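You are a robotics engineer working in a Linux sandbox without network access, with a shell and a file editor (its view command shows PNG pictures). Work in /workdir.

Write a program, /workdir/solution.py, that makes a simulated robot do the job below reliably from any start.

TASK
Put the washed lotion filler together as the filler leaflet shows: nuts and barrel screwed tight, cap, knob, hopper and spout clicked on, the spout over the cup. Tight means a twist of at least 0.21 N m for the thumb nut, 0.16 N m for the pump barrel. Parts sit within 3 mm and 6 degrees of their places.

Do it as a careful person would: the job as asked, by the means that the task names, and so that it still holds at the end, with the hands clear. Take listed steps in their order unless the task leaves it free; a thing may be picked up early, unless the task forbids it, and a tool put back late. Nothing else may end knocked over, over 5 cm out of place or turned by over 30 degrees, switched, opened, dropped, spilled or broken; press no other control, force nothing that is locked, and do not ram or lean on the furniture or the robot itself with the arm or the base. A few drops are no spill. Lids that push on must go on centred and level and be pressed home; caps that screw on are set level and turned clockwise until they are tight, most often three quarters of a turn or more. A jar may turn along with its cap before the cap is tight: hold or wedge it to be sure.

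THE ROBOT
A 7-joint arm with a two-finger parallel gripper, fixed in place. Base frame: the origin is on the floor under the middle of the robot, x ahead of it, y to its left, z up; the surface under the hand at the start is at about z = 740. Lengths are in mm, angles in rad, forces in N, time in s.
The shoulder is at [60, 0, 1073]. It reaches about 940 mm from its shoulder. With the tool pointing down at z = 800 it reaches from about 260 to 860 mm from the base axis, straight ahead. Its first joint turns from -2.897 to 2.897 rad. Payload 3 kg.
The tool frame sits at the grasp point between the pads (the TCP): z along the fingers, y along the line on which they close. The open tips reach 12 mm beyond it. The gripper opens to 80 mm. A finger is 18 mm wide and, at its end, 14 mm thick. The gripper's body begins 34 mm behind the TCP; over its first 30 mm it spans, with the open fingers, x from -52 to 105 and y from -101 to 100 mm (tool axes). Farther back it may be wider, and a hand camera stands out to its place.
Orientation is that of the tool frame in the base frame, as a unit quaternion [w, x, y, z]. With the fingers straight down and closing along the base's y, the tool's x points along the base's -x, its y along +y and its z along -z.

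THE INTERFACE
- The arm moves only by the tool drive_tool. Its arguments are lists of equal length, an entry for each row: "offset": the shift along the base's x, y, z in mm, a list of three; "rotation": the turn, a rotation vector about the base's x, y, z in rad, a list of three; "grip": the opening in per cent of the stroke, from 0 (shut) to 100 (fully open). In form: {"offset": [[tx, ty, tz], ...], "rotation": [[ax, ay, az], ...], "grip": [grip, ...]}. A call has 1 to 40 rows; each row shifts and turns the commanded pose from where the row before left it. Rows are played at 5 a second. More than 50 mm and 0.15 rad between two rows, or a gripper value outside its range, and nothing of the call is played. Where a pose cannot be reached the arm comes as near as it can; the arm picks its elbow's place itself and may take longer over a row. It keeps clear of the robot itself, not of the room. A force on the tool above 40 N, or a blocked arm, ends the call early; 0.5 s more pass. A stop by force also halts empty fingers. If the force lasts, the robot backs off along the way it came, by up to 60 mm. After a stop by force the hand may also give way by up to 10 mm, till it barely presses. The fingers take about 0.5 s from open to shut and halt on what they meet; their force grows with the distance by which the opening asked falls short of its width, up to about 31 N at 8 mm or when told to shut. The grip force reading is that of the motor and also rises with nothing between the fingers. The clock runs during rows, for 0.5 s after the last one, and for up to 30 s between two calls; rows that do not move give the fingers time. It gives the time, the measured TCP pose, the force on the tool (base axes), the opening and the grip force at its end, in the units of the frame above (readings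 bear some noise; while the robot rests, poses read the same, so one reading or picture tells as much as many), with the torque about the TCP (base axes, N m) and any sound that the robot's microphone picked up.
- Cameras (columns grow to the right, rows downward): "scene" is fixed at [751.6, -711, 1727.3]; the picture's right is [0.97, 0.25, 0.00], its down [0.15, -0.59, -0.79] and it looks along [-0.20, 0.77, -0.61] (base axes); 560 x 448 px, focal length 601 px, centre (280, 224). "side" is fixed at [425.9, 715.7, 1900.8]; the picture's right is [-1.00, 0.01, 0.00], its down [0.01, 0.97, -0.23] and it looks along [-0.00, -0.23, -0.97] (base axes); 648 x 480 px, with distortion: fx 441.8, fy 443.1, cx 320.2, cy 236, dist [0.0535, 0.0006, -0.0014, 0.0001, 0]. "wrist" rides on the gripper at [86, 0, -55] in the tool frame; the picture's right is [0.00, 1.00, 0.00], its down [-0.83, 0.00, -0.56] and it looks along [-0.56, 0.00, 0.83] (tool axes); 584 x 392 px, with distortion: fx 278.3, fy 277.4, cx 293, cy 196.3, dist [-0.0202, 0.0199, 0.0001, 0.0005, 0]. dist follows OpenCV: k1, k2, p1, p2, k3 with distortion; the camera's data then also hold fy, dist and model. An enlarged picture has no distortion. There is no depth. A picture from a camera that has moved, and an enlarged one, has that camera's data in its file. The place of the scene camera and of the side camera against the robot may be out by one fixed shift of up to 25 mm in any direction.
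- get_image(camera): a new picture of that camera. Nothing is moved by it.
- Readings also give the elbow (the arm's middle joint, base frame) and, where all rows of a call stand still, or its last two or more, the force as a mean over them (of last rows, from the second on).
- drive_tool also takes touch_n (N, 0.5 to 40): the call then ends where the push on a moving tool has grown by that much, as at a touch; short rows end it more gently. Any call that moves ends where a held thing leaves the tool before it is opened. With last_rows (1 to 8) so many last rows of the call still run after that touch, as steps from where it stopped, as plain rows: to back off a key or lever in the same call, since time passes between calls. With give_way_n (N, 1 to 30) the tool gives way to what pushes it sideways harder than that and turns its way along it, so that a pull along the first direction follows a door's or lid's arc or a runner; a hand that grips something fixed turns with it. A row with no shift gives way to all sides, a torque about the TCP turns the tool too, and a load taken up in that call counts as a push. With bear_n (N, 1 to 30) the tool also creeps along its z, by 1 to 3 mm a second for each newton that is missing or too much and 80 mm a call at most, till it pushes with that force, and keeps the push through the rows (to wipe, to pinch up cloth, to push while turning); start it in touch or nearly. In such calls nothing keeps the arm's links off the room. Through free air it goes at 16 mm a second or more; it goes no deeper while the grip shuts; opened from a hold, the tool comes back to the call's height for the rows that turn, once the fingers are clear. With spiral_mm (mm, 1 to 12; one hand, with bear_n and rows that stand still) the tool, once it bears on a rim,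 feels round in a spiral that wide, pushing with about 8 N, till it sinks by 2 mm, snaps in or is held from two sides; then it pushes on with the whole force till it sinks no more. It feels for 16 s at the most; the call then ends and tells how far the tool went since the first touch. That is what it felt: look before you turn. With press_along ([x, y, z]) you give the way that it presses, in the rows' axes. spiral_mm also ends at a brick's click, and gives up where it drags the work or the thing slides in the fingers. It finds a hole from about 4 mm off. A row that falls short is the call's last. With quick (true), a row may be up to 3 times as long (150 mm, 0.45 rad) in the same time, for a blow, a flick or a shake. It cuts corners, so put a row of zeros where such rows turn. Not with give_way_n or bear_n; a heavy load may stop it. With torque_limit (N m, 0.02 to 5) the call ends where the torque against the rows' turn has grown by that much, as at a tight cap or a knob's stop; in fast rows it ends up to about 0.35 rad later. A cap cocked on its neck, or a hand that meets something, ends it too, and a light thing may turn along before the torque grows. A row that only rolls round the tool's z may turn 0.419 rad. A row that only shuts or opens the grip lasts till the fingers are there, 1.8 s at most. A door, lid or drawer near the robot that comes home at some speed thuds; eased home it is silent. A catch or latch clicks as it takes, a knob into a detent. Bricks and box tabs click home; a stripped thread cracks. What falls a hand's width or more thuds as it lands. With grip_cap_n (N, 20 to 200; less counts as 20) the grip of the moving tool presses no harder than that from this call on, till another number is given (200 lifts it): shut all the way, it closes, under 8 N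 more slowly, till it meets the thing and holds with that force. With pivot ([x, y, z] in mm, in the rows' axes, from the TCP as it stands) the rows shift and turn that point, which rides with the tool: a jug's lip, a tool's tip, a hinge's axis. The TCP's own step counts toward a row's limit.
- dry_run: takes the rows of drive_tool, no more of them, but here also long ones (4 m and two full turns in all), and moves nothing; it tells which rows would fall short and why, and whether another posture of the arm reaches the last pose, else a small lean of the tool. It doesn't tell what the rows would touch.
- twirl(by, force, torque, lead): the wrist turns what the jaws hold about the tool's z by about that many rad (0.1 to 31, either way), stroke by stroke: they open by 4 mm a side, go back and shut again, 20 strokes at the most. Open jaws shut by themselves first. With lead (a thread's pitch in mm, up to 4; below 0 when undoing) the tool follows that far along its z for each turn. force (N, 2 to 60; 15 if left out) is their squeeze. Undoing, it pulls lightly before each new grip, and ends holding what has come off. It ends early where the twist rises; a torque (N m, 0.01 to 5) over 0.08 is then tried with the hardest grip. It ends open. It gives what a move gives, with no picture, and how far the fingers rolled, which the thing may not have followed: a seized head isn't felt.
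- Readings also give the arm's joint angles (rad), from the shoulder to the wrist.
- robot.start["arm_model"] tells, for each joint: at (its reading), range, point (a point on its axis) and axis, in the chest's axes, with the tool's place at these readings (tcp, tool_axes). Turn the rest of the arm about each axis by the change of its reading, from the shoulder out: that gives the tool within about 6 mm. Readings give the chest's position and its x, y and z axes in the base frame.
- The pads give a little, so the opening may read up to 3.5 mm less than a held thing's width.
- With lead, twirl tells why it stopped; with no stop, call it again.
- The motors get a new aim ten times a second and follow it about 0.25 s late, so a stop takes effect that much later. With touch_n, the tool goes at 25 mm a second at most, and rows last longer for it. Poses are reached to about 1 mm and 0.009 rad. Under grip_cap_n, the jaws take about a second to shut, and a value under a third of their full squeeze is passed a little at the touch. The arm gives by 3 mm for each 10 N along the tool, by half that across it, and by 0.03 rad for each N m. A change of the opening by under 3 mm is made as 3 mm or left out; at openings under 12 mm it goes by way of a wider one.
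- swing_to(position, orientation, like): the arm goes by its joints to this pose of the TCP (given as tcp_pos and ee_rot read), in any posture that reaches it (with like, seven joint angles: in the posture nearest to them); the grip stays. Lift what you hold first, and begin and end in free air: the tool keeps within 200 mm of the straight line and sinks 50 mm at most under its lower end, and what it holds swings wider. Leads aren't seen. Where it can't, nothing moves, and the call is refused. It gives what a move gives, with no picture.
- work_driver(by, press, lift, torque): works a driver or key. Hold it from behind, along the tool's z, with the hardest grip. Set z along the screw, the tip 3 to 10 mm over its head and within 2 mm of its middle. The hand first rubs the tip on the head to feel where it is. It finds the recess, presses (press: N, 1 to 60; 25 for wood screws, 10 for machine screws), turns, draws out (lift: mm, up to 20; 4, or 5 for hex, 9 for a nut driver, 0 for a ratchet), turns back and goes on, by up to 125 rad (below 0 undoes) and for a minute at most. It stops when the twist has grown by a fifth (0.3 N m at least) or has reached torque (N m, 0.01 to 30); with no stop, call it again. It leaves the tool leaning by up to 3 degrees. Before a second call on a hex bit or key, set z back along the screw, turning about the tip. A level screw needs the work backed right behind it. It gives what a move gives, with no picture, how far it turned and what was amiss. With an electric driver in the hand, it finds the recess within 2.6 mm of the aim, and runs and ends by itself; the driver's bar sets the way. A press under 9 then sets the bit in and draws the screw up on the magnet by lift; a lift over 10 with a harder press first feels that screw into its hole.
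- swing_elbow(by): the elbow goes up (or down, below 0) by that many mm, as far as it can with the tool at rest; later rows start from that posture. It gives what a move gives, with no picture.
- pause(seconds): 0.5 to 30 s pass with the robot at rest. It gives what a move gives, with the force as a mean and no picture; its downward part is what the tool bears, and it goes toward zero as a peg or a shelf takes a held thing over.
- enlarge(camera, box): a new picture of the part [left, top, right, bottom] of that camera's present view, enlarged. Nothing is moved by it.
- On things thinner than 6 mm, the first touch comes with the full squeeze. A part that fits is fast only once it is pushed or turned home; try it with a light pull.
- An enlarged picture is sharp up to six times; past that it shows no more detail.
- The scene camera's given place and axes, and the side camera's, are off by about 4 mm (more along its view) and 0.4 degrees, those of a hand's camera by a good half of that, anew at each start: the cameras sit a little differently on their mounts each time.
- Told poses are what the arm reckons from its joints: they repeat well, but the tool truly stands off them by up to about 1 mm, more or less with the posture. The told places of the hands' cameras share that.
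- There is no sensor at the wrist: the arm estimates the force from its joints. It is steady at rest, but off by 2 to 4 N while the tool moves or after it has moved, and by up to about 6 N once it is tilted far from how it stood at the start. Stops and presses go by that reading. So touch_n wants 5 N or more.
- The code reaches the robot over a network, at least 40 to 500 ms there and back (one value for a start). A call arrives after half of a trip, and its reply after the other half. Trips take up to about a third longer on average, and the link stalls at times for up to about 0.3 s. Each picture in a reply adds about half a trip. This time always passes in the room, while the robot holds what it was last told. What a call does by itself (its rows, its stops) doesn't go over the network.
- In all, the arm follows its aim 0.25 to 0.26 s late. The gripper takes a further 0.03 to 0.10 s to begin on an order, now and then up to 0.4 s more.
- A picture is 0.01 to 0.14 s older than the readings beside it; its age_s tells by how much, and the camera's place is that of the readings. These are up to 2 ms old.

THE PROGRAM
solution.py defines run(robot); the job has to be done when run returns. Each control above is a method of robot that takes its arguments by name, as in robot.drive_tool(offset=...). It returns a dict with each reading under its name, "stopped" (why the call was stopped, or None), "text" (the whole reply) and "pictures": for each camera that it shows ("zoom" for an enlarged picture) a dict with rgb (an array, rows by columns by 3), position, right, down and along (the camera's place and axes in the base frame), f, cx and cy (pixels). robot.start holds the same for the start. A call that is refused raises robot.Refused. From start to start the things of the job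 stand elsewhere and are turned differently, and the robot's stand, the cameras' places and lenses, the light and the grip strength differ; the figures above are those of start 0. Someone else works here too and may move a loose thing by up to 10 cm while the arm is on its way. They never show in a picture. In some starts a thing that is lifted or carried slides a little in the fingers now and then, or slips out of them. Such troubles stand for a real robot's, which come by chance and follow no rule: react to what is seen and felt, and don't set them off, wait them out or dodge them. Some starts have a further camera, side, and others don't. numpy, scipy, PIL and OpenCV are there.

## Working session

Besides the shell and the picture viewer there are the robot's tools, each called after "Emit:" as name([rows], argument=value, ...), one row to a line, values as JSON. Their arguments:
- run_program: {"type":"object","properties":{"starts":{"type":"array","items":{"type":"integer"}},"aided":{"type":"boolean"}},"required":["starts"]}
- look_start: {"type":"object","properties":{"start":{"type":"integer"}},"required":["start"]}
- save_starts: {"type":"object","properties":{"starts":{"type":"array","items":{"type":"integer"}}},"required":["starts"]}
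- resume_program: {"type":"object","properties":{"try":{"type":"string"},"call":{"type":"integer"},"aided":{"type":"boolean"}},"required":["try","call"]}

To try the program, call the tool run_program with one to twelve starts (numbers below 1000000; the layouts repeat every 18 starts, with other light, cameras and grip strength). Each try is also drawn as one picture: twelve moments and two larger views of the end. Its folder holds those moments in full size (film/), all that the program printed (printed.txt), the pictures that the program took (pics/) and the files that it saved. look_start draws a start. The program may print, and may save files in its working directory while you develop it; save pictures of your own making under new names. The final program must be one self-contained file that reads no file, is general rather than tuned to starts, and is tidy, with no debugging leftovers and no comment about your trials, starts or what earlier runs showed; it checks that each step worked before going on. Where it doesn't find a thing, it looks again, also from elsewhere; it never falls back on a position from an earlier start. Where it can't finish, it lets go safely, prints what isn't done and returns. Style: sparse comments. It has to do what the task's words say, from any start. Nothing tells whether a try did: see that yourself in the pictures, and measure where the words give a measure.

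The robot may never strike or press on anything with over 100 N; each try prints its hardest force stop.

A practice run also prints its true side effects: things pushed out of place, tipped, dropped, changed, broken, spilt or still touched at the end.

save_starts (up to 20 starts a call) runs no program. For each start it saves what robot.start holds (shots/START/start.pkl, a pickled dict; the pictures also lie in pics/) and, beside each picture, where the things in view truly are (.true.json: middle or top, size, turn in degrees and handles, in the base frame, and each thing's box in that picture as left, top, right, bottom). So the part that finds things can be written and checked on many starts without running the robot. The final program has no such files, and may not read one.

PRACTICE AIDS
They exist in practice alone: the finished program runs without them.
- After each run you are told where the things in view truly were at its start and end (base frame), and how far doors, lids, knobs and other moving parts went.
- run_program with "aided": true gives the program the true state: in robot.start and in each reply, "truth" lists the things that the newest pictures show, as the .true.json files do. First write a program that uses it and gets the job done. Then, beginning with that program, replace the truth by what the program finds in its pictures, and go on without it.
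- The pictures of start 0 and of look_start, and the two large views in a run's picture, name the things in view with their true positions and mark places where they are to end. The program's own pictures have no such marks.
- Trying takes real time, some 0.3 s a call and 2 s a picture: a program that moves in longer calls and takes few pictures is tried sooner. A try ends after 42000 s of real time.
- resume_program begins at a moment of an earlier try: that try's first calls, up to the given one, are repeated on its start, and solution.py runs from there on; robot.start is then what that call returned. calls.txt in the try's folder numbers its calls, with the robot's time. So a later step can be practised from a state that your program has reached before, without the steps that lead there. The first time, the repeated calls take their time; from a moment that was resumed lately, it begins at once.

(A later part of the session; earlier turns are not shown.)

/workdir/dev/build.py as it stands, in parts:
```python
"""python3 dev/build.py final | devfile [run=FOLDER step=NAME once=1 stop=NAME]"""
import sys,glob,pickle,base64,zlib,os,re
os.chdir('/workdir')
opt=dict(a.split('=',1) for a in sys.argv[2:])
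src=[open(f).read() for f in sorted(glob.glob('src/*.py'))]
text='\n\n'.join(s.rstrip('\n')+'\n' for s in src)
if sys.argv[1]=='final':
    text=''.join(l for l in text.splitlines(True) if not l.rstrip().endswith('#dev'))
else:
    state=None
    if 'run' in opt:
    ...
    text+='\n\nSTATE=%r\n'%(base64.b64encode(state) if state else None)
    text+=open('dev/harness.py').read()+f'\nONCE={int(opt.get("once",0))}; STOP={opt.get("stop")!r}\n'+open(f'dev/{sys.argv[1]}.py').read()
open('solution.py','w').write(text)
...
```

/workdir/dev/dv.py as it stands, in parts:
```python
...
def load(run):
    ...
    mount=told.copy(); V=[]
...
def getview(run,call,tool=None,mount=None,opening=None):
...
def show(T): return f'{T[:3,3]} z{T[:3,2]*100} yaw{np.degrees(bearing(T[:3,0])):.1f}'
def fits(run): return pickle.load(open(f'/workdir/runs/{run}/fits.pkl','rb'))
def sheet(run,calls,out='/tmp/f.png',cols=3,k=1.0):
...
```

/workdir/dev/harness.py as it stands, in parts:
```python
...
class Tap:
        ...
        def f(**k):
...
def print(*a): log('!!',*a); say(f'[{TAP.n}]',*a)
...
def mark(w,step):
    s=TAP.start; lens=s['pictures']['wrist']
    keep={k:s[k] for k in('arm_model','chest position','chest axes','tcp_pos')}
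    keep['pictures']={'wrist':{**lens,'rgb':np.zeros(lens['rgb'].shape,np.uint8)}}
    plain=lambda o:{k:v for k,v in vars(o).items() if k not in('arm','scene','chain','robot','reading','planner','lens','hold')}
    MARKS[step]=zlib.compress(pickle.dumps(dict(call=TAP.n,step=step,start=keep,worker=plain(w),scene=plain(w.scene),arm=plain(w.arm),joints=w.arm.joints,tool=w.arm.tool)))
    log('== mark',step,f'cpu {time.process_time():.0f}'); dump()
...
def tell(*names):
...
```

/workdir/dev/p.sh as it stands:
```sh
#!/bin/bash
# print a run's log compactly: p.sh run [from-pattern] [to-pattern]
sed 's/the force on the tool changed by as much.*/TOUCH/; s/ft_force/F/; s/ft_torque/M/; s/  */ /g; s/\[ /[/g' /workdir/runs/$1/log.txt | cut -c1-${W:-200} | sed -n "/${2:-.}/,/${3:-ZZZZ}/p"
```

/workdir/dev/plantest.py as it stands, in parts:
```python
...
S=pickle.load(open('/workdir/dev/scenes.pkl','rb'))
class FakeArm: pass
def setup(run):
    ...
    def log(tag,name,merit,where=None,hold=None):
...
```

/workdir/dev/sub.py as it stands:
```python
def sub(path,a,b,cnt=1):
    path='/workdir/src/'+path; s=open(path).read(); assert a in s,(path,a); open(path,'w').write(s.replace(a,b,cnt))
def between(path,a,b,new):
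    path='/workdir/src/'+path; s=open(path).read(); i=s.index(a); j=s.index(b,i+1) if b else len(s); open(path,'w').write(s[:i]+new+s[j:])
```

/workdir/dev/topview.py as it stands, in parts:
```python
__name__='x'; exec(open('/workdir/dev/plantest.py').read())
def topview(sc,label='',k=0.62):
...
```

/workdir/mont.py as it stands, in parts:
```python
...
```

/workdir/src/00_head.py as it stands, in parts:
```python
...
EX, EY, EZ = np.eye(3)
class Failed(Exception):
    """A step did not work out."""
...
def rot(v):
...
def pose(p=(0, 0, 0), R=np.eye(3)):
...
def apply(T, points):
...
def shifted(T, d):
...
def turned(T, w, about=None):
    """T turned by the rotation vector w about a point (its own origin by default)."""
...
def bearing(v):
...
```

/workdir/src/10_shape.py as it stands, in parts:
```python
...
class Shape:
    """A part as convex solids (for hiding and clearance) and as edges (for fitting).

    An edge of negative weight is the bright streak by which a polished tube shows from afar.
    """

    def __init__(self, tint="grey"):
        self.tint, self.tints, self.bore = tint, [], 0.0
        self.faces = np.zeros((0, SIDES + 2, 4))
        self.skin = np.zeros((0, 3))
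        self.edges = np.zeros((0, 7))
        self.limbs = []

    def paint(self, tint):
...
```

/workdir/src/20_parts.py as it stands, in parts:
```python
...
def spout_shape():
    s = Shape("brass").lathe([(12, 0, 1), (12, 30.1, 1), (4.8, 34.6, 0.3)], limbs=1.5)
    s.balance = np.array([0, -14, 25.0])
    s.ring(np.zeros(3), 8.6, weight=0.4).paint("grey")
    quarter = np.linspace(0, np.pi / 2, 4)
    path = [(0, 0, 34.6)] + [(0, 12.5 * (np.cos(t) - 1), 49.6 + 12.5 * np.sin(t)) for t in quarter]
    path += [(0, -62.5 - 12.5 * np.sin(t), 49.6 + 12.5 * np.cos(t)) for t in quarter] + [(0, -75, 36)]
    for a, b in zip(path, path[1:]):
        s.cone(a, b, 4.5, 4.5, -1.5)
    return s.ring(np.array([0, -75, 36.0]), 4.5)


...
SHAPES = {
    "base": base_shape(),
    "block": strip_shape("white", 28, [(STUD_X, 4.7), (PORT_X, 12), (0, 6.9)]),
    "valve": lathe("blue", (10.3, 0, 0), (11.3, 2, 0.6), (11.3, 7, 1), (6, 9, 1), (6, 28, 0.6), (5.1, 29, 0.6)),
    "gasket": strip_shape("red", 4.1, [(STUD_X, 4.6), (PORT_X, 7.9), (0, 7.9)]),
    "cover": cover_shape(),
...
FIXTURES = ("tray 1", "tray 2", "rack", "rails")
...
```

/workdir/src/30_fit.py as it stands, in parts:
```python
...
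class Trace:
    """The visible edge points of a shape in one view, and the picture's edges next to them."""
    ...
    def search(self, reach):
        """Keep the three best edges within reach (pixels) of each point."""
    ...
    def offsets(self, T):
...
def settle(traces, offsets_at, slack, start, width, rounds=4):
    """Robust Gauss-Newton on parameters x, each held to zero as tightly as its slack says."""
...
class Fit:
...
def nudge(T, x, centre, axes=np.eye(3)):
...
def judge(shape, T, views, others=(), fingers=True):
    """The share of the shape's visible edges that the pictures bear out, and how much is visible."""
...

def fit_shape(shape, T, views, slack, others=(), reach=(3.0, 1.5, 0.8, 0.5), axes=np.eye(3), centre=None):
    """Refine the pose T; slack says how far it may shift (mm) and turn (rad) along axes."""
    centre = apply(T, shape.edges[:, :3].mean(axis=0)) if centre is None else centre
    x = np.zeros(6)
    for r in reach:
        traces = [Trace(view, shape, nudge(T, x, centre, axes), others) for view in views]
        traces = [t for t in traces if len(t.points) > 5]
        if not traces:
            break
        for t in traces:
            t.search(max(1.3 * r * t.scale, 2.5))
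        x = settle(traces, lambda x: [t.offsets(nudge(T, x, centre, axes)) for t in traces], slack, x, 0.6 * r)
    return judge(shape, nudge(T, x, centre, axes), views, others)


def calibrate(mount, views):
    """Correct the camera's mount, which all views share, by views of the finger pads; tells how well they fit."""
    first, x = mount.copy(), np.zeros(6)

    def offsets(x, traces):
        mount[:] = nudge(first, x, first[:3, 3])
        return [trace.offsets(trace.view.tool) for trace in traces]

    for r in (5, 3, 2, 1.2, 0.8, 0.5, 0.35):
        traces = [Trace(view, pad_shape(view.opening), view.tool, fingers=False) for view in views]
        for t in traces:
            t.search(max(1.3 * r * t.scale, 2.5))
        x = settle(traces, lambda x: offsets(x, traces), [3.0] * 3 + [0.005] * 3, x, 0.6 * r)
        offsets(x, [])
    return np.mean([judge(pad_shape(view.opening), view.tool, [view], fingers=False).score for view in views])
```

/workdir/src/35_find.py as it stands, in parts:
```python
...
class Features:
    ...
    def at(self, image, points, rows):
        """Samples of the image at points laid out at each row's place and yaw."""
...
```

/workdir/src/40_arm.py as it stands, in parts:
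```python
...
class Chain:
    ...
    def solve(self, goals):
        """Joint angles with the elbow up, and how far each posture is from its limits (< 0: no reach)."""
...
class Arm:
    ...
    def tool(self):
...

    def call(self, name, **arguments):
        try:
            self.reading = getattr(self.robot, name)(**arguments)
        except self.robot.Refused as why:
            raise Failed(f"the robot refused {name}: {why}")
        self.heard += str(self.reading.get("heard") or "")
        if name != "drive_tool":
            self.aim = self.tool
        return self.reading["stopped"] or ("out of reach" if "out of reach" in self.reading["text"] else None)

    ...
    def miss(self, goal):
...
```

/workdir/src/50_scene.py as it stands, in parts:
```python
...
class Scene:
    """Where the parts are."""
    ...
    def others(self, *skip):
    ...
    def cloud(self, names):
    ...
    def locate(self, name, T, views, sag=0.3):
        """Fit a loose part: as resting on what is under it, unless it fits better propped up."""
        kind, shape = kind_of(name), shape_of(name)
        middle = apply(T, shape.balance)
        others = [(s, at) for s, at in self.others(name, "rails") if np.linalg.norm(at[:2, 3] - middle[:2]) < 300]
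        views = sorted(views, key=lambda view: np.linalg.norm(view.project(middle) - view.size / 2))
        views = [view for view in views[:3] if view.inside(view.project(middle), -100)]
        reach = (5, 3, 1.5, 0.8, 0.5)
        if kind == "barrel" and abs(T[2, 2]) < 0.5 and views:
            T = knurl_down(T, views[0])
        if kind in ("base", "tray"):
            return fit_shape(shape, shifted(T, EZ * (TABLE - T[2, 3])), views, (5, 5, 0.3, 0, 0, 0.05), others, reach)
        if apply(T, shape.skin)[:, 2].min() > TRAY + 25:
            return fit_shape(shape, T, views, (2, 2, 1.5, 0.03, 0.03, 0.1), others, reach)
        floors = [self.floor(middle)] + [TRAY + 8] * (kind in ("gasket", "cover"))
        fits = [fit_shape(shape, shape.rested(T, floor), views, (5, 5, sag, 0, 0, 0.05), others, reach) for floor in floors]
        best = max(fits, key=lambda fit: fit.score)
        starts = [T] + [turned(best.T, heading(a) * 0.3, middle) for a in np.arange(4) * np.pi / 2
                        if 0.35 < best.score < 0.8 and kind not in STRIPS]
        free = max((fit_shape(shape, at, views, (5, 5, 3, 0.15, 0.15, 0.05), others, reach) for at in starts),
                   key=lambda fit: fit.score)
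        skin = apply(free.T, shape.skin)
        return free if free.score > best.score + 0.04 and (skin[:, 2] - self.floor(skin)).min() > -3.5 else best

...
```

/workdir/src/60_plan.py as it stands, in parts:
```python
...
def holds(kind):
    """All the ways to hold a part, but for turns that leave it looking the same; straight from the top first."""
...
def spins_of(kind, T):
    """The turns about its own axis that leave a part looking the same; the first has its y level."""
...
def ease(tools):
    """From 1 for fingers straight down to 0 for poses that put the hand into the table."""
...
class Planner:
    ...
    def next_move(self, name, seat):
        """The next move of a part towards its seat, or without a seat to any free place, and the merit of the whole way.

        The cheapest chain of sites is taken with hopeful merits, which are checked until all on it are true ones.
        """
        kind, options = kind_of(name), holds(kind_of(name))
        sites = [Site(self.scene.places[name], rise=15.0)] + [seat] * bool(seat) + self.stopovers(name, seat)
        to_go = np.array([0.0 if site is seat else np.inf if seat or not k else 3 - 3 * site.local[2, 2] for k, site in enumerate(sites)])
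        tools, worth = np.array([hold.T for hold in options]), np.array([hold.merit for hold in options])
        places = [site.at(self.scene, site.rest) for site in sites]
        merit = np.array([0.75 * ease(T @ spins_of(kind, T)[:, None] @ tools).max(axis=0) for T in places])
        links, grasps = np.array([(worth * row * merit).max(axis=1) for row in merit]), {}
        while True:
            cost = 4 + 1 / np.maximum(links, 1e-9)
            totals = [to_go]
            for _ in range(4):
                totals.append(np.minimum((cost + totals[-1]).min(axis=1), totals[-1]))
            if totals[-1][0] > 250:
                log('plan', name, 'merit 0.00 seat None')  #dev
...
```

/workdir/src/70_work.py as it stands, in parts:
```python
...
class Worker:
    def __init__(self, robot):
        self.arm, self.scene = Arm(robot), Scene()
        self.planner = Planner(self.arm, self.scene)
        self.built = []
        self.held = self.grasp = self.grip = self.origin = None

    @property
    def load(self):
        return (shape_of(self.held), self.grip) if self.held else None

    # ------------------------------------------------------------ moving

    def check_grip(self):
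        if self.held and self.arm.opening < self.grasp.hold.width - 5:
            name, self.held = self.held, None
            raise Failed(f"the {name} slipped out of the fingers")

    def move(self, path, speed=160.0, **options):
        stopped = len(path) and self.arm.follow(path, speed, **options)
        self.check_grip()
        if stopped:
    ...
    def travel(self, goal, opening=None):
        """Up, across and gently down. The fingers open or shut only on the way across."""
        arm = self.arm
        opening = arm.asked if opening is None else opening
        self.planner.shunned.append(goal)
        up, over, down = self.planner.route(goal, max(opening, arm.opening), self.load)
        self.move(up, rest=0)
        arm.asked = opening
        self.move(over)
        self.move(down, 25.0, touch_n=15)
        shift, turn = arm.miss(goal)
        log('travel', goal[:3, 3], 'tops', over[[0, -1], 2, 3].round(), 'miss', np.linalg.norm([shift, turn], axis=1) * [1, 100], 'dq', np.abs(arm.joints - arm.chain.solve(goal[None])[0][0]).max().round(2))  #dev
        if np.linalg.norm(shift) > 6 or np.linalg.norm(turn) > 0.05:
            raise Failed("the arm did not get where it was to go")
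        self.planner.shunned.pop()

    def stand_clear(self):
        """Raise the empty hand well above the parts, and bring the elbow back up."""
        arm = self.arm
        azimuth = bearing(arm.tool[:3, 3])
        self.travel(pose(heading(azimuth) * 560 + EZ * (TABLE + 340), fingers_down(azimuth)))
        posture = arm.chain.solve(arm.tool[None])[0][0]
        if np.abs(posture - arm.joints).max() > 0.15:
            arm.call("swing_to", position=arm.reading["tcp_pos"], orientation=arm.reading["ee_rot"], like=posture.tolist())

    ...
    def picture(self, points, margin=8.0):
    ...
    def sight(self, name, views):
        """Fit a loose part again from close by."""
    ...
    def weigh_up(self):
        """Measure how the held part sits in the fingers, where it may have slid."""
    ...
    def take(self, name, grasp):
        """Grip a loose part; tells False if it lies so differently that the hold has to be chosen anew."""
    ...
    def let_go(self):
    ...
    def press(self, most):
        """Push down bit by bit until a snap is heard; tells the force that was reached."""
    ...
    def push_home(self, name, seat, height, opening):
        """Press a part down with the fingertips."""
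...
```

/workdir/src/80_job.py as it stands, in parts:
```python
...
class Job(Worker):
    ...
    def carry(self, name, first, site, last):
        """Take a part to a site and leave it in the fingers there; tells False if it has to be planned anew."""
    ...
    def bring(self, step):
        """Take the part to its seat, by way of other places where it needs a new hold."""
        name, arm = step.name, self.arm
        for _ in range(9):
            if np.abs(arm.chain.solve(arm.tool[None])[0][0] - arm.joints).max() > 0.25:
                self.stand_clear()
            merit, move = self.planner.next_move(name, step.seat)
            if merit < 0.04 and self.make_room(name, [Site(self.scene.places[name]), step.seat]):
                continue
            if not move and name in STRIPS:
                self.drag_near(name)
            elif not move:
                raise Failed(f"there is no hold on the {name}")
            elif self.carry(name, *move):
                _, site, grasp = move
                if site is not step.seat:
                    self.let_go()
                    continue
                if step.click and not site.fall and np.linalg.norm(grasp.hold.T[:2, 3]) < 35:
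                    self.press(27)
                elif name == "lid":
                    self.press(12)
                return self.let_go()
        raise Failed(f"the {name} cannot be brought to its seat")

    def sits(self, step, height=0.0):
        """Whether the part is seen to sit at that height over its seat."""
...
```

```bash
cd /workdir && export OMP_NUM_THREADS=1; python3 - <<'EOF'
exec(open('/workdir/dev/sub.py').read())
sub('60_plan.py','''merit = np.array([0.75 * ease(T @ spins_of(kind, T)[:, None] @ tools).max(axis=0) for T in places])''','''merit = np.array([ease(T @ spins_of(kind, T)[:, None] @ tools).max(axis=0) for T in places])
        merit[1:] *= 0.75''')
EOF
W=200 dev/p.sh 029_start20 'mark spout' 'mark hopper' | grep -v trim
```

```text
[659 1726s] == mark spout cpu 87
[659 1726s] plan spout merit 0.14 via cover [403.04 380.14 793.1 ] z[0. 0. 100.] yaw103.4 (array([-4.36, 0.44, 23.09]), 0.82, 12)
[662 1745s] travel [672.6 324.23 816.13] top 905 miss [0.58 0.64] dq 0.18
[663 1745s] sight spout [673.35 248.69 755.51] z[0.4 100. -0. ] yaw179.8 moved [1. -1.28 -1.39] score 0.76 seen 0.95
[665 1749s] sight spout [673.53 248.77 755.75] z[0.49 100. -0. ] yaw179.7 moved [0.18 0.09 0.25] score 0.73 seen 0.89
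[668 1755s] gripped spout 23.2 33.3 off [-0.49 0.73 0.3 ] [1.27 0.82 0.19]
[670 1757s] in hand spout [-0.12 -0.01 0.01] [0.83 -2.01 0.86] score 0.87 seen 0.50
[673 1766s] travel [408.09 345.47 852.47] top 872 miss [0.79 0.39] dq 0.38
[676 1769s] travel [468.58 415.05 882.47] top 882 miss [0.7 0.39] dq 0.35
[677 1769s] target cover [4. -30. 20.] [65. 40. 50.] moved [-0.18 -0.35 -0.67] yaw -46.55 score 0.73 seen 0.27
[680 1779s] travel [403.53 374.8 851.8 ] top 963 miss [1.46 0.38] dq 0.37
[681 1779s] in hand spout [0.57 -0.08 -0.22] [-1.33 0.4 -2.07] score 0.95 seen 0.52
[683 1783s] > drive_tool {'touch_n': 7} | F: [2.8, 0.5, -1.4] opening: 23.2 stopped in row 4: TOUCH
[683 1783s] sink gap 10.29 off [0.1 0.38] [2.8 0.5 -1.4]
[684 1784s] sink gap 0.48 off [0.17 -0.16] [2.5 0.4 -0.5]
[689 1796s] travel [441.12 344.99 1080. ] top 1080 miss [1.38 0.6 ] dq 1.13
[690 1799s] plan spout merit 0.28 seat (array([0., -50., 59.]), 0.25, 12)
[692 1809s] travel [469.69 395.28 927.97] top 1080 miss [0.39 0.49] dq 0.05
[693 1809s] sight spout [402.9 381.83 796.43] z[2.3 -4.19 99.89] yaw101.5 moved [-0.13 2.7 0.11] score 0.52 seen 1.00
[693 1809s] !! spout: the spout is not where it was
[696 1815s] travel [428.04 361.09 1080. ] top 1080 miss [0.65 0.53] dq 0.1
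[698 1822s] travel [-114.61 649.97 1100. ] top 1100 miss [0.54 0.41] dq 0.66
[700 1824s] travel [36.63 658.98 1100. ] top 1100 miss [1.09 0.52] dq 0.59
[702 1827s] travel [185.94 633.27 1100. ] top 1100 miss [1.05 0.5 ] dq 0.5
[704 1830s] travel [325.46 574.18 1100. ] top 1100 miss [1.1 0.66] dq 0.4
[706 1832s] travel [447.82 484.83 1100. ] top 1101 miss [0.96 1.02] dq 0.3
[708 1835s] travel [546.58 369.94 1100. ] top 1100 miss [0.96 0.73] dq 0.19
[710 1838s] travel [616.54 235.54 1100. ] top 1100 miss [1.51 0.68] dq 0.08
[713 1842s] travel [654.01 88.74 1100. ] top 1101 miss [0.72 0.72] dq 0.04
[715 1844s] travel [657.01 -62.74 1100. ] top 1100 miss [0.92 0.41] dq 0.15
[717 1847s] travel [625.39 -210.91 1100. ] top 1100 miss [1.25 0.98] dq 0.34
[719 1850s] travel [560.82 -347.97 1100. ] top 1100 miss [1.25 0.77] dq 0.45
[721 1852s] travel [466.69 -466.69 1100. ] top 1101 miss [1.62 0.57] dq 0.55
[722 1852s] survey: stray [] missing []
[724 1861s] travel [395.45 -396.51 1080. ] top 1101 miss [1.38 1.01] dq 0.66
[725 1863s] plan spout merit 0.29 seat (array([0., -50., 59.]), 0.25, 12)
[727 1878s] travel [472.04 400.83 925.29] top 1081 miss [1.65 0.64] dq 0.65
[728 1878s] sight spout [403.16 380.35 795.18] z[2.93 2.02 99.94] yaw105.0 moved [0.7 0.67 -0.7 ] score 0.79 seen 1.00
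[730 1881s] sight spout [401.86 379.88 795.32] z[7.22 3.07 99.69] yaw104.9 moved [-1.3 -0.46 0.14] score 0.77 seen 1.00
[733 1887s] gripped spout 8.6 33.4 off [0.35 0.18 -1.32] [2.39 0.93 2.12]
[735 1889s] in hand spout [0.11 0.02 0.37] [-0.49 -0.27 -0.5 ] score 0.93 seen 0.88
[738 1905s] travel [393.8 316.14 886.9 ] top 1007 miss [1.68 0.57] dq 0.42
[742 1912s] travel [344.54 324.73 886.9 ] top 947 miss [1.73 0.57] dq 0.51
[743 1912s] target cover [27. -29. 20.] [-22. -21. 20.] moved [0.55 -0.5 -0.53] yaw -46.55 score 0.84 seen 0.22
[746 1920s] travel [366.94 344.78 886.37] top 946 miss [1.21 0.57] dq 0.57
[747 1920s] in hand spout [-0.03 -0.14 0.33] [0.59 0.57 0.1 ] score 0.87 seen 0.88
[752 1928s] > drive_tool {'touch_n': 7} | F: [1.0, 0.1, 1.2] opening: 8.2 stopped in row 5: TOUCH
[752 1928s] sink gap 0.25 off [-0.29 0.15] [1. 0.1 1.2]
[756 1934s] confirm spout [-0.08 0.04 0.43] [3.65 -0.49 0.13] score 0.83 seen 1.00
[756 1934s] truth spout [376.0, 354.0, 826.0] [788.0, 864.0] yaw -46.0 tilt 5 
[759 1948s] travel [449.92 391.76 881.18] top 964 miss [1.47 0.91] dq 2.41
[764 1958s] > drive_tool {'touch_n': 6} | F: [2.4, 0.3, 2.3] opening: 12.3 stopped in row 4: TOUCH
[764 1958s] tips touch 4.9 [-0.73 -0.19 -0.66]
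[770 1966s] > drive_tool {} | F: [2.8, 0.2, 16.0] mean force: [2.75, 0.27, 15.83] opening: 12.3 heard: snap
[770 1966s] pressed 1.2 [0.33 -0.16 13.85] 'snap'
[773 1970s] confirm spout [-1.48 -0.28 0.64] [0.37 -0.22 -0.22] score 0.64 seen 1.00
[773 1970s] truth spout [376.0, 357.0, 827.0] [793.0, 861.0] yaw -50.0 tilt 0 
[773 1970s] == mark hopper cpu 105
```

```bash
cd /workdir && export OMP_NUM_THREADS=1; python3 - <<'EOF'
exec(open('/workdir/dev/dv.py').read())
F=fits('029_start20'); print([(f[0],[v[0] for v in f[3]]) for f in F if f[1]=='spout'])
calls=[f[3][-1][0] for f in F if f[1]=='spout'][2:]
sheet('029_start20',calls,cols=4,k=0.8)
EOF
```

```text
[('fit', [663]), ('fit', [663, 665]), ('hand', [670]), ('hand', [681]), ('fit', [693]), ('fit', [728]), ('fit', [728, 730]), ('hand', [735]), ('hand', [747]), ('fit', [756]), ('fit', [773])]
```

View /tmp/f.png

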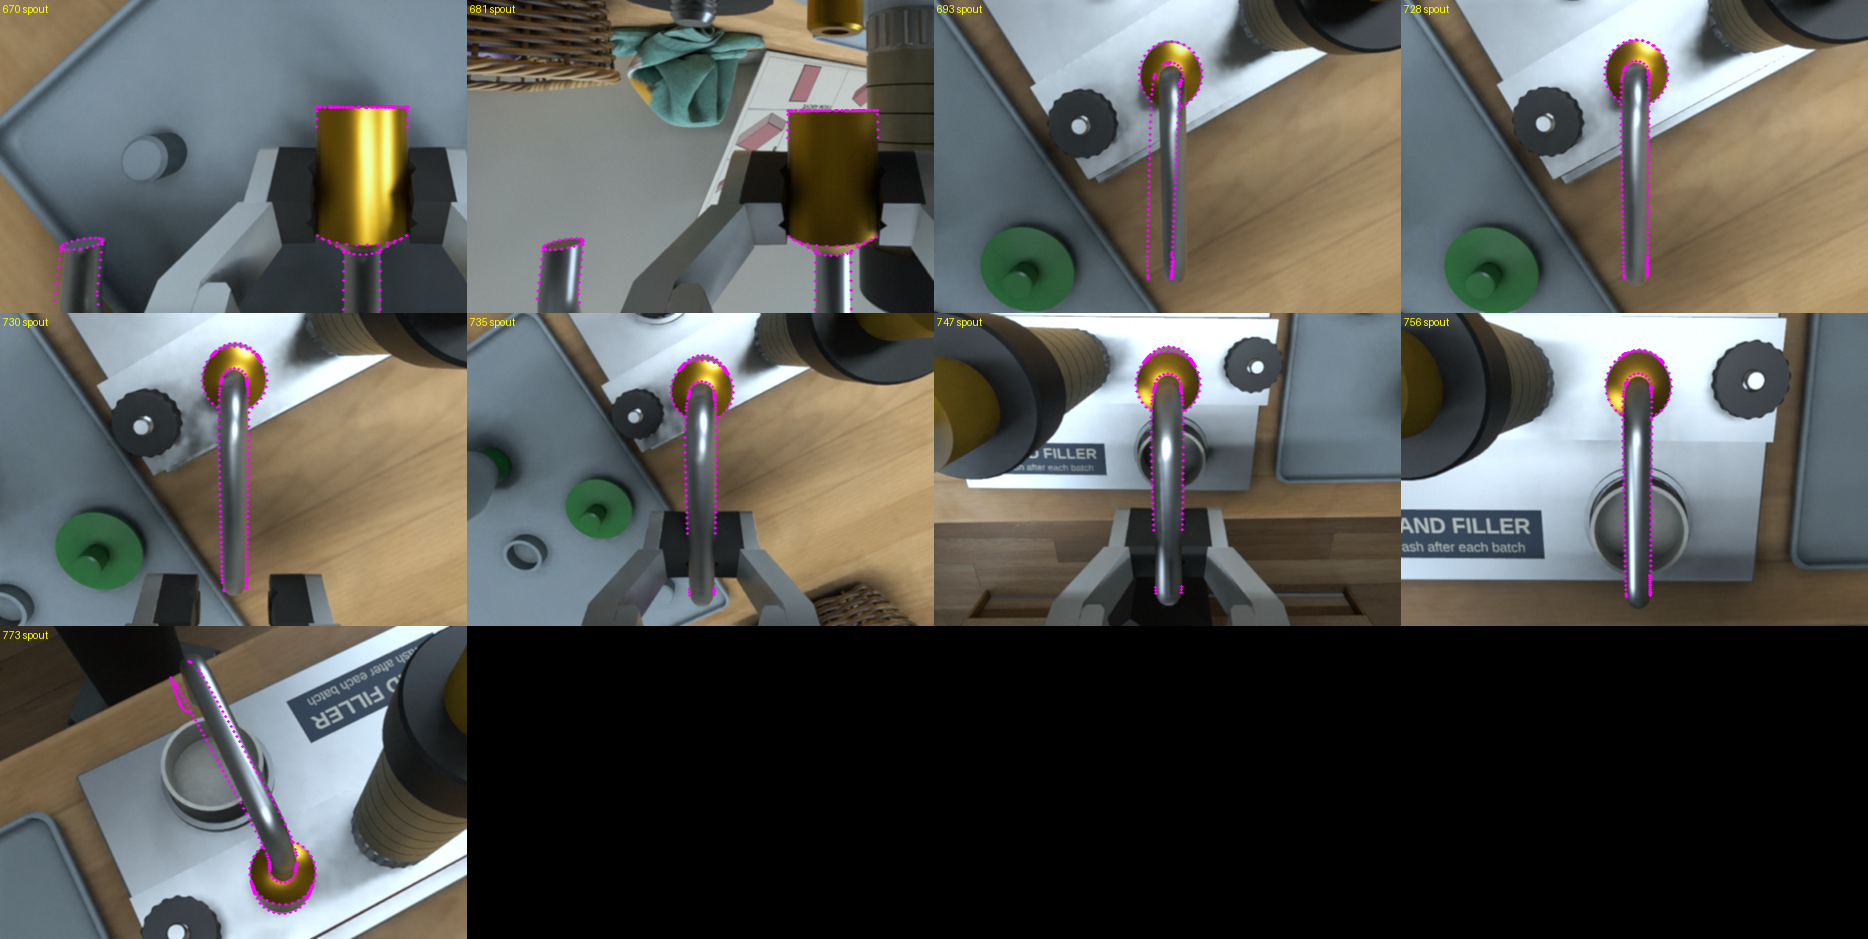

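```bash
cd /workdir && export OMP_NUM_THREADS=1; python3 - <<'EOF'
exec(open('/workdir/dev/sub.py').read())
between('30_fit.py','def fit_shape(','def calibrate(','''def fit_shape(shape, T, views, slack, others=(), reach=(3.0, 1.5, 0.8, 0.5), axes=np.eye(3), centre=None):
    """Refine the pose T; slack says how far it may shift (mm) and turn (rad) along axes."""
    centre = apply(T, shape.edges[:, :3].mean(axis=0)) if centre is None else centre

    def refine(T):
        x = np.zeros(6)
        for r in reach:
            traces = [Trace(view, shape, nudge(T, x, centre, axes), others) for view in views]
            traces = [t for t in traces if len(t.points) > 5]
            if not traces:
                break
            for t in traces:
                t.search(max(1.3 * r * t.scale, 2.5))
            x = settle(traces, lambda x: [t.offsets(nudge(T, x, centre, axes)) for t in traces], slack, x, 0.6 * r)
        return judge(shape, nudge(T, x, centre, axes), views, others)

    fits = [refine(T @ pose(R=rot(EZ * turn))) for turn in shape.turns]
    return max(fits, key=lambda fit: fit.score + 0.02 * (fit is fits[0]))


''')
sub('10_shape.py','''    An edge of negative weight is the bright streak by which a polished tube shows from afar.
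''','''    An edge of negative weight is the bright streak by which a polished tube shows from afar.
    From close by that streak can pass for an outline, so fits start from each of the turns.
''')
sub('10_shape.py','''        self.tint, self.tints, self.bore = tint, [], 0.0
''','''        self.tint, self.tints, self.bore, self.turns = tint, [], 0.0, (0.0,)
''')
sub('20_parts.py','''    s.balance = np.array([0, -14, 25.0])
''','''    s.balance, s.turns = np.array([0, -14, 25.0]), (0.0, -0.05, 0.05, -0.11, 0.11)
''')
EOF
python3 - <<'EOF'
exec(open('/workdir/dev/dv.py').read())
import zlib
for run in ('029_start20','029_start18'):
  F=fits(run); M=pickle.load(open(f'runs/{run}/marks.pkl','rb')); m=pickle.loads(zlib.decompress(M['spout'])); sc=Scene(); vars(sc).update(m['scene']); sc.places.pop('spout')
  for f in F:
    if f[1]!='spout' or f[0]=='hand' or f[2][2,2]<.9: continue
    V=[getview(run,*v) for v in f[3]]
    T=pose(apply(sc.places['cover'],[55,0,10.4]),rot(EZ*bearing(f[2][:3,0])))
    a=sc.locate('spout',shifted(T,EZ*2),V,1.5); b=fit_shape(SHAPES['spout'],T,V,(1,1,1.5,.05,.05,.03),sc.others(*FIXTURES),centre=T[:3,3])
    print(run,[v.call for v in V],'old',show(f[2]),'\n     ',show(a.T),round(a.score,2),'\n     ',show(b.T),round(b.score,2))
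EOF
```

```text
029_start20 [693] old [402.9  381.83 796.43] z[ 2.3  -4.19 99.89] yaw101.5 
      [403.82 380.45 794.66] z[-0.06  1.1  99.99] yaw105.0 0.76 
      [403.29 380.29 793.22] z[ 1.88  1.73 99.97] yaw104.8 0.79
029_start20 [728] old [403.16 380.35 795.18] z[ 2.93  2.02 99.94] yaw105.0 
      [403.97 380.64 794.56] z[ 0.    1.01 99.99] yaw105.1 0.81 
      [403.29 380.42 793.26] z[ 2.15  1.61 99.96] yaw105.0 0.79
029_start20 [728, 730] old [401.86 379.88 795.32] z[ 7.22  3.07 99.69] yaw104.9 
      [403.42 380.47 794.81] z[ 1.92  1.26 99.97] yaw105.1 0.73 
      [403.27 380.29 793.13] z[ 2.41  1.67 99.96] yaw104.9 0.74
029_start20 [756] old [403.38 379.38 792.33] z[-5.21 -3.76 99.79] yaw-46.4 
      [403.1  379.2  795.38] z[-3.58 -2.52 99.9 ] yaw-46.5 0.81 
      [403.28 379.45 793.42] z[-5.49 -4.37 99.75] yaw-46.5 0.85
029_start20 [773] old [402.19 380.18 792.55] z[ -0.74  -0.17 100.  ] yaw-46.8 
      [402.19 380.32 794.15] z[  0.23  -0.53 100.  ] yaw-50.0 0.89 
      [402.27 380.37 793.39] z[ -0.37  -0.84 100.  ] yaw-50.1 0.88
029_start18 [643] old [429.89 438.92 796.39] z[ 0.03  2.83 99.96] yaw103.0 
      [429.71 438.79 794.96] z[ 1.52  3.45 99.93] yaw102.9 0.81 
      [428.69 438.48 793.42] z[ 5.31  4.61 99.75] yaw102.9 0.87
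029_start18 [643, 645] old [428.72 438.45 796.07] z[ 5.01  4.38 99.78] yaw103.0 
      [428.7  438.46 795.47] z[ 5.11  4.29 99.78] yaw103.0 0.85 
      [428.58 438.41 794.05] z[ 5.83  4.54 99.73] yaw103.0 0.85
029_start18 [670] old [429.62 438.08 793.39] z[-4.27 -3.43 99.85] yaw-45.7 
      [429.47 438.05 795.27] z[-3.12 -2.56 99.92] yaw-45.7 0.77 
      [429.5  438.23 793.16] z[-3.95 -3.55 99.86] yaw-45.7 0.82
029_start18 [689] old [428.92 438.51 792.91] z[ -0.4    0.06 100.  ] yaw-47.1 
      [429.04 438.65 793.72] z[ -0.43  -0.28 100.  ] yaw-47.2 0.92 
      [428.83 438.56 792.75] z[ -0.28  -0.08 100.  ] yaw-47.2 0.93
```

```bash
cd /workdir && export OMP_NUM_THREADS=1; python3 - <<'EOF'
exec(open('/workdir/dev/sub.py').read())
sub('50_scene.py','''return fit_shape(shape, T, views, (2, 2, 1.5, 0.03, 0.03, 0.1), others, reach)''','''return fit_shape(shape, T, views, (1.5, 1.5, 1.5, 0.05, 0.05, 0.1), others, reach, centre=T[:3, 3])''')
sub('40_arm.py','''    def call(self, name''','''    @property
    def astray(self):
        """How far the wrist and the forearm are from where the usual posture has them."""
        links = self.chain.links(np.array([self.joints, self.chain.solve(self.tool[None])[0][0]]))
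        return max(np.linalg.norm(ends[0] - ends[1]) for ends in links[3][:2])

    def call(self, name''')
f='70_work.py'
sub(f,"""'dq', np.abs(arm.joints - arm.chain.solve(goal[None])[0][0]).max().round(2))""","""'astray', round(arm.astray))""")
sub(f,'''        posture = arm.chain.solve(arm.tool[None])[0][0]
        if np.abs(posture - arm.joints).max() > 0.15:
''','''        posture = arm.chain.solve(arm.tool[None])[0][0]
        if np.abs(posture - arm.joints).max() > 0.15:
''')
sub('80_job.py','''if np.abs(arm.chain.solve(arm.tool[None])[0][0] - arm.joints).max() > 0.25:''','''if arm.astray > 15:''')
s=open('dev/harness.py').read().replace("'lens','hold')","'lens','hold','grasp','origin')"); open('dev/harness.py','w').write(s)
s=open('dev/plantest.py').read().replace("class FakeArm: pass","class FakeArm: astray=0"); open('dev/plantest.py','w').write(s)
EOF
cat dev/job.py; cat > dev/x5.py <<'EOF'
def _spout(self,step):
    arm,scene,pl=self.arm,self.scene,self.planner; name='spout'; seat=step.seat
    m,move=pl.next_move(name,seat)
    while move[1] is not seat:
        if self.carry(name,*move): self.let_go()
        self.stand_clear(); m,move=pl.next_move(name,seat)
    ALL=list(holds('spout'))
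    for along in (50,32,20):
        holds('spout')[:]=[h for h in ALL if h.width==9 and abs(-h.T[1,3]-along)<4 and h.T[2,2]<-0.5]
        m,move=pl.next_move(name,seat)
        if not move or move[1] is not seat: log('no direct',along); continue
        if not self.carry(name,*move): self.carry(name,*pl.next_move(name,seat)[1])
        self.press(30); self.weigh_up(); tell('spout'); self.let_go(); self.sits(step); log('ALONG',along,repr(arm.heard))
        if 'snap' in arm.heard: break
    holds('spout')[:]=ALL
    if 'snap' not in arm.heard: self.push_home(name,seat,*step.click); self.sits(step)
    for turn in (0.1,-0.1):
        m,move=pl.next_move(name,seat)
        self.take(name,move[0]); log('heard',arm.heard,arm.force)
        self.move([turned(arm.aim,EZ*turn,seat.at(scene)[:3,3])],10.0); log('turned',arm.heard,arm.force,arm.miss(arm.aim))
        self.let_go(); self.sight(name,[self.picture(scene.cloud([name]))]); tell('spout')
    raise Failed('dev stop')
Job.install=_spout
EOF
python3 dev/build.py x5 once=1 run=029_start20 step=spout
```

```text
_init,_ready,_carry=Job.__init__,Job.get_ready,Job.carry_out
def ready(self):
    if STATE: restore(self,TAP.r)
    else: _ready(self)
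def carry(self,step):
    names=[s.name for s in STEPS]
    if STATE and names.index(step.name)<names.index(STATE['step']): return
    mark(self,step.name)
    if step.name==STOP: raise Failed('dev stop')
    _carry(self,step)
Job.get_ready,Job.carry_out=ready,carry
_run=run
def run(robot):
    global TAP
    TAP=Tap(robot)
    try: _run(TAP)
    except Exception: log(traceback.format_exc()); raise
    finally: dump(); say('end',TAP.n,'calls',round(TAP.clock),'s, cpu',round(time.process_time()))
resume try 029_start20 call 659
1990 lines
```

```bash
cd /workdir && cat dev/job.py >> dev/x5.py && python3 dev/build.py x5 once=1 run=029_start20 step=spout
```

```text
resume try 029_start20 call 659
2008 lines
```

Emit:
resume_program(try="029_start20", call=659, aided=true)

```text
start 20: the program ran to its end; ended at 1978 s after 134 calls; force stops 0; side effects: none; picture: runs/030_start20/film.png
truly, at the start (base frame, mm): filler base middle [336.0, 392.0, 777.0], turned -47.0 degrees; valve block middle [257.0, 763.0, 759.0], turned -45.0 degrees; check valve middle [-6.0, 670.0, 759.0], turned -50.0 degrees; check valve middle [90.0, 626.0, 759.0], turned 47.0 degrees; gasket middle [146.0, 653.0, 755.0], turned -45.0 degrees; port cover middle [202.0, 708.0, 766.0], turned -45.0 degrees; piston middle [609.0, 258.0, 812.0], turned -45.0 degrees; dose collar middle [631.0, 185.0, 753.0], turned 137.0 degrees; drip cup middle [452.0, 252.0, 756.0], turned -71.0 degrees; hopper lid middle [540.0, 320.0, 760.0], turned -45.0 degrees; thumb nut middle [129.0, 554.0, 753.0], turned -164.0 degrees; thumb nut middle [207.0, 492.0, 751.0], turned 56.0 degrees; pump barrel middle [672.0, 334.0, 764.0], turned 67.0 degrees; barrel cap middle [543.0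, 148.0, 754.0], turned 76.0 degrees; plunger knob middle [620.0, 127.0, 758.0], turned -168.0 degrees; spout middle [708.0, 283.0, 754.0], turned -179.0 degrees
truly, at the end (base frame, mm): filler base middle [336.0, 392.0, 777.0], turned -47.0 degrees; valve block middle [364.0, 420.0, 765.0], turned -47.0 degrees; check valve middle [327.0, 460.0, 777.0], turned -75.0 degrees; check valve middle [403.0, 380.0, 777.0], turned -4.0 degrees; gasket middle [365.0, 421.0, 781.0], turned -47.0 degrees; port cover middle [365.0, 419.0, 796.0], turned -47.0 degrees; piston middle [365.0, 419.0, 872.0], turned -9.0 degrees; dose collar middle [365.0, 419.0, 902.0], turned -174.0 degrees; drip cup middle [348.0, 327.0, 762.0], turned 35.0 degrees; hopper lid middle [540.0, 320.0, 760.0], turned -45.0 degrees; thumb nut middle [297.0, 492.0, 801.0], turned 169.0 degrees; thumb nut middle [433.0, 347.0, 801.0], turned -21.0 degrees; pump barrel middle [365.0, 419.0, 841.0], turned 14.0 degrees; barrel cap middle [365.0, 419.0, 885.0], turned 39.0 degrees; plunger knob middle [365.0, 419.0, 939.0], turned -119.0 degrees; spout middle [378.0, 355.0, 827.0], turned -46.0 degrees
[793] spout: dev stop
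[793] Stopped: dev stop. Not done: spout, hopper, lid.
end 793 calls 1977 s, cpu 17
```

```bash
cd /workdir; W=210 dev/p.sh 030_start20 | grep -v "trim"
```

```text
[659 0s] == mark spout cpu 2
[659 0s] plan spout merit 0.08 via cover [403.04 380.14 796.4 ] z[0. 0. 100.] yaw103.4 (array([-4.36, 0.44, 23.09]), 0.82, [12.0, 12.0], [0.28, 0.24])
[662 1737s] travel [672.6 324.23 816.13] tops [905. 905.] miss [1.13 0.55] astray 19
[663 1737s] sight spout [673.46 248.9 755.48] z[0.36 100. -0. ] yaw179.8 moved [1.1 -1.06 -1.43] score 0.76 seen 0.94
[665 1742s] sight spout [673.46 248.9 755.53] z[0.44 100. -0. ] yaw179.7 moved [-0. -0.01 0.05] score 0.80 seen 0.88
[669 1752s] gripped spout 23.2 33.0 off [-0.89 0.03 -0.43] [1.74 -0.21 1.23]
[671 1754s] in hand spout [-0.09 -0.05 -0.25] [0.25 -2.64 1.14] score 0.86 seen 0.49
[674 1763s] travel [407.92 345.92 851.51] tops [874. 874.] miss [0.97 0.31] astray 15
[677 1766s] travel [468.55 415.37 881.51] tops [872. 882.] miss [0.91 0.31] astray 18
[678 1766s] target cover [4. -30. 20.] [65. 40. 50.] moved [-0.15 -0.47 -0.7 ] yaw -46.55 score 0.72 seen 0.27
[681 1776s] travel [403.45 375.14 850.8 ] tops [971. 971.] miss [1.08 0.6 ] astray 16
[682 1776s] in hand spout [0.93 -0.06 -0.37] [-1.52 0.15 -2.46] score 0.96 seen 0.49
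[686 1783s] sink gap -0.26 off [0.14 -0.26] [1.1 -0.1 0.1]
[690 1792s] travel [440.51 345.76 1080. ] tops [888. 1080.] miss [0.47 0.33] astray 20
[691 1795s] plan spout merit 0.24 seat (array([0. , -49.4 , 59.16]), 0.2, [12.0, 12.0], [0.24])
[691 1795s] plan spout merit 0.24 seat (array([0. , -49.4 , 59.16]), 0.2, [12.0, 12.0], [0.24])
[692 1797s] travel [466.11 394.3 926.67] tops [1054. 927.] miss [0.45 0.43] astray 4
[693 1797s] sight spout [403.71 380.23 794.02] z[1.17 -2.49 99.96] yaw104.1 moved [0.88 0.71 -0.32] score 0.72 seen 1.00
[695 1801s] sight spout [401.87 379.95 793.68] z[7.32 -1.76 99.72] yaw103.9 moved [-1.84 -0.27 -0.34] score 0.84 seen 1.00
[698 1808s] gripped spout 8.0 32.6 off [0.48 -0.02 0.14] [3.84 -0.27 1.62]
[700 1810s] in hand spout [-0.17 -0.04 -0.05] [0.82 0.25 -0.03] score 0.93 seen 0.88
[703 1826s] travel [394.27 316.36 888.08] tops [1005. 1005.] miss [0.6 0.43] astray 1
[706 1829s] travel [393.05 273.95 918.08] tops [911. 918.] miss [0.15 0.63] astray 4
[707 1829s] target cover [27. -29. 20.] [26. -71. 50.] moved [0.77 -0.68 0.05] yaw -46.55 score 0.84 seen 0.24
[708 1831s] travel [367.59 344.77 888.13] tops [914. 888.] miss [0.18 0.35] astray 2
[709 1831s] in hand spout [-0.01 -0.03 0.02] [0. 0.46 -0.06] score 0.91 seen 0.88
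[712 1837s] sink gap -0.93 off [0.14 0.44] [0.4 -1.7 4.6]
[719 1847s] pressed 4.5 [-1.2 -0.17 5.77] ''
[721 1848s] in hand spout [0.36 -0.02 -0.37] [0.21 7.78 0.24] score 0.91 seen 0.89
[721 1848s] truth spout [376.0, 353.0, 826.0] [787.0, 864.0] yaw -46.0 tilt 5 
[725 1855s] confirm spout [-0.15 -0.05 0.33] [3.29 0.18 0.2 ] score 0.80 seen 1.00
[725 1855s] truth spout [376.0, 353.0, 826.0] [788.0, 864.0] yaw -46.0 tilt 5 
[725 1855s] ALONG 50 ''
[725 1855s] plan spout merit 0.07 seat (array([-0.79, -30.67, 59.53]), 0.54, [12.0, 12.0], [0.07])
[728 1866s] travel [370.19 321.24 916.19] tops [956. 956.] miss [1.14 0.44] astray 2
[729 1866s] sight spout [403.18 380.43 793.9 ] z[-5.53 -6.38 99.64] yaw-46.3 moved [-0.34 1.36 1.45] score 0.95 seen 0.89
[731 1870s] sight spout [403.08 380.41 794.15] z[-5.51 -6.58 99.63] yaw-46.3 moved [-0.1 -0.02 0.25] score 0.93 seen 0.98
[736 1880s] gripped spout 8.6 33.5 off [0.34 -0.13 0.44] [1.91 0.03 1.07]
[738 1882s] in hand spout [0.1 0.2 -0.14] [0.32 -0.66 1.45] score 0.96 seen 0.85
[741 1890s] travel [409.21 329.81 888.87] tops [945. 945.] miss [0.38 0.53] astray 1
[745 1896s] travel [402.73 379.39 918.87] tops [950. 950.] miss [0.43 0.43] astray 1
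[746 1896s] target cover [28. -29. 20.] [21. 21. 50.] moved [-1.18 1. -0.06] yaw -46.55 score 0.89 seen 0.21
[749 1904s] travel [380.09 359.42 888.81] tops [969. 969.] miss [0.12 0.38] astray 1
[750 1904s] in hand spout [0.11 0.01 0.02] [-0.15 -0.49 0.58] score 0.95 seen 0.77
[752 1907s] > drive_tool {'touch_n': 7} | F: [1.6, -0.5, 0.2] opening: 8.6 stopped in row 4: TOUCH
[752 1907s] sink gap 12.62 off [0.54 0.42] [1.6 -0.5 0.2]
[754 1910s] sink gap -0.24 off [0.72 0.31] [0.8 -1.4 7.6]
[759 1917s] > drive_tool {} | F: [2.4, -0.1, 15.7] mean force: [2.75, -0.26, 15.19] opening: 8.6 heard: snap
[759 1917s] pressed 1.5 [1.94 1.37 7.71] 'snap'
[761 1919s] in hand spout [-0.06 0.09 0.15] [-0.63 0.37 -0.07] score 0.96 seen 0.84
[761 1919s] truth spout [378.0, 355.0, 827.0] [793.0, 861.0] yaw -46.0 tilt 0 
[765 1926s] confirm spout [0.03 0.18 -0.2 ] [0.01 0.26 0.39] score 0.95 seen 0.85
[765 1926s] truth spout [378.0, 355.0, 827.0] [793.0, 861.0] yaw -46.0 tilt 0 
[765 1926s] ALONG 32 'snap'
[765 1926s] plan spout merit 0.27 seat (array([3.21, 2.31, 23.51]), 0.72, [12.0, 12.0], [0.27])
[767 1934s] travel [455.09 370.07 872.29] tops [916. 905.] miss [0.93 0.79] astray 5
[768 1934s] sight spout [402.08 379.69 792.34] z[1.07 -0.45 99.99] yaw-46.2 moved [-0.55 -0.4 -0.05] score 0.89 seen 0.85
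[770 1938s] sight spout [401.6 379.82 792.25] z[1.26 -0.56 99.99] yaw-46.1 moved [-0.48 0.13 -0.09] score 0.89 seen 0.78
[775 1948s] gripped spout 23.6 32.6 off [0.29 -0.02 0.13] [-0.17 -0.86 1.96]
[775 1948s] heard snap [-0.17 -0.86 1.96]
[776 1949s] turned snap [4.2 -0.2 1.3] (array([-0.48, 0.13, -0.49]), array([0. , -0. , 0.01]))
[780 1955s] sight spout [401.81 379.62 792.44] z[1.45 -0.85 99.99] yaw-46.4 moved [-0.38 -0.04 -0.02] score 0.90 seen 0.86
[780 1955s] truth spout [378.0, 355.0, 827.0] [793.0, 861.0] yaw -46.0 tilt 0 
[780 1955s] plan spout merit 0.26 seat (array([3.21, 2.31, 23.51]), 0.72, [12.0, 12.0], [0.26])
[781 1958s] travel [455.46 369.08 871.48] tops [872. 871.] miss [0.5 0.31] astray 4
[782 1958s] sight spout [401.88 379.95 792.36] z[1.19 -0.58 99.99] yaw-46.1 moved [0.07 0.34 -0.08] score 0.92 seen 0.86
[784 1962s] sight spout [401.35 379.96 792.27] z[1.49 -0.89 99.98] yaw-46.2 moved [-0.53 0.01 -0.1 ] score 0.87 seen 0.78
[788 1970s] gripped spout 23.6 33.1 off [0.49 -0.21 0.37] [2.92 -2.23 1.78]
[788 1970s] heard snap [2.92 -2.23 1.78]
[789 1971s] turned snap [4. 1.6 1.6] (array([-0.16, -0.01, -0.8 ]), array([0. , 0. , -0.01]))
[793 1977s] sight spout [401.84 379.79 792.25] z[1.28 -0.6 99.99] yaw-46.0 moved [0.2 -0.09 -0.1 ] score 0.90 seen 0.83
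[793 1977s] truth spout [378.0, 355.0, 827.0] [793.0, 861.0] yaw -46.0 tilt 0 
[793 1977s] !! spout: dev stop
[793 1977s] !! Stopped: dev stop. Not done: spout, hopper, lid.
```

```bash
cd /workdir
ls runs/030_start20 | grep -v '^v0' ; sed -n '660,664p' runs/030_start20/calls.txt | cut -c1-400
```

```text
calls.txt
film
film.png
fits.pkl
log.txt
marks.pkl
pics
printed.txt
solution.py
660 1729.2 s drive_tool
661 1732.6 s drive_tool
662 1737.4 s drive_tool
663 1737.7 s enlarge
664 1742.2 s drive_tool
```

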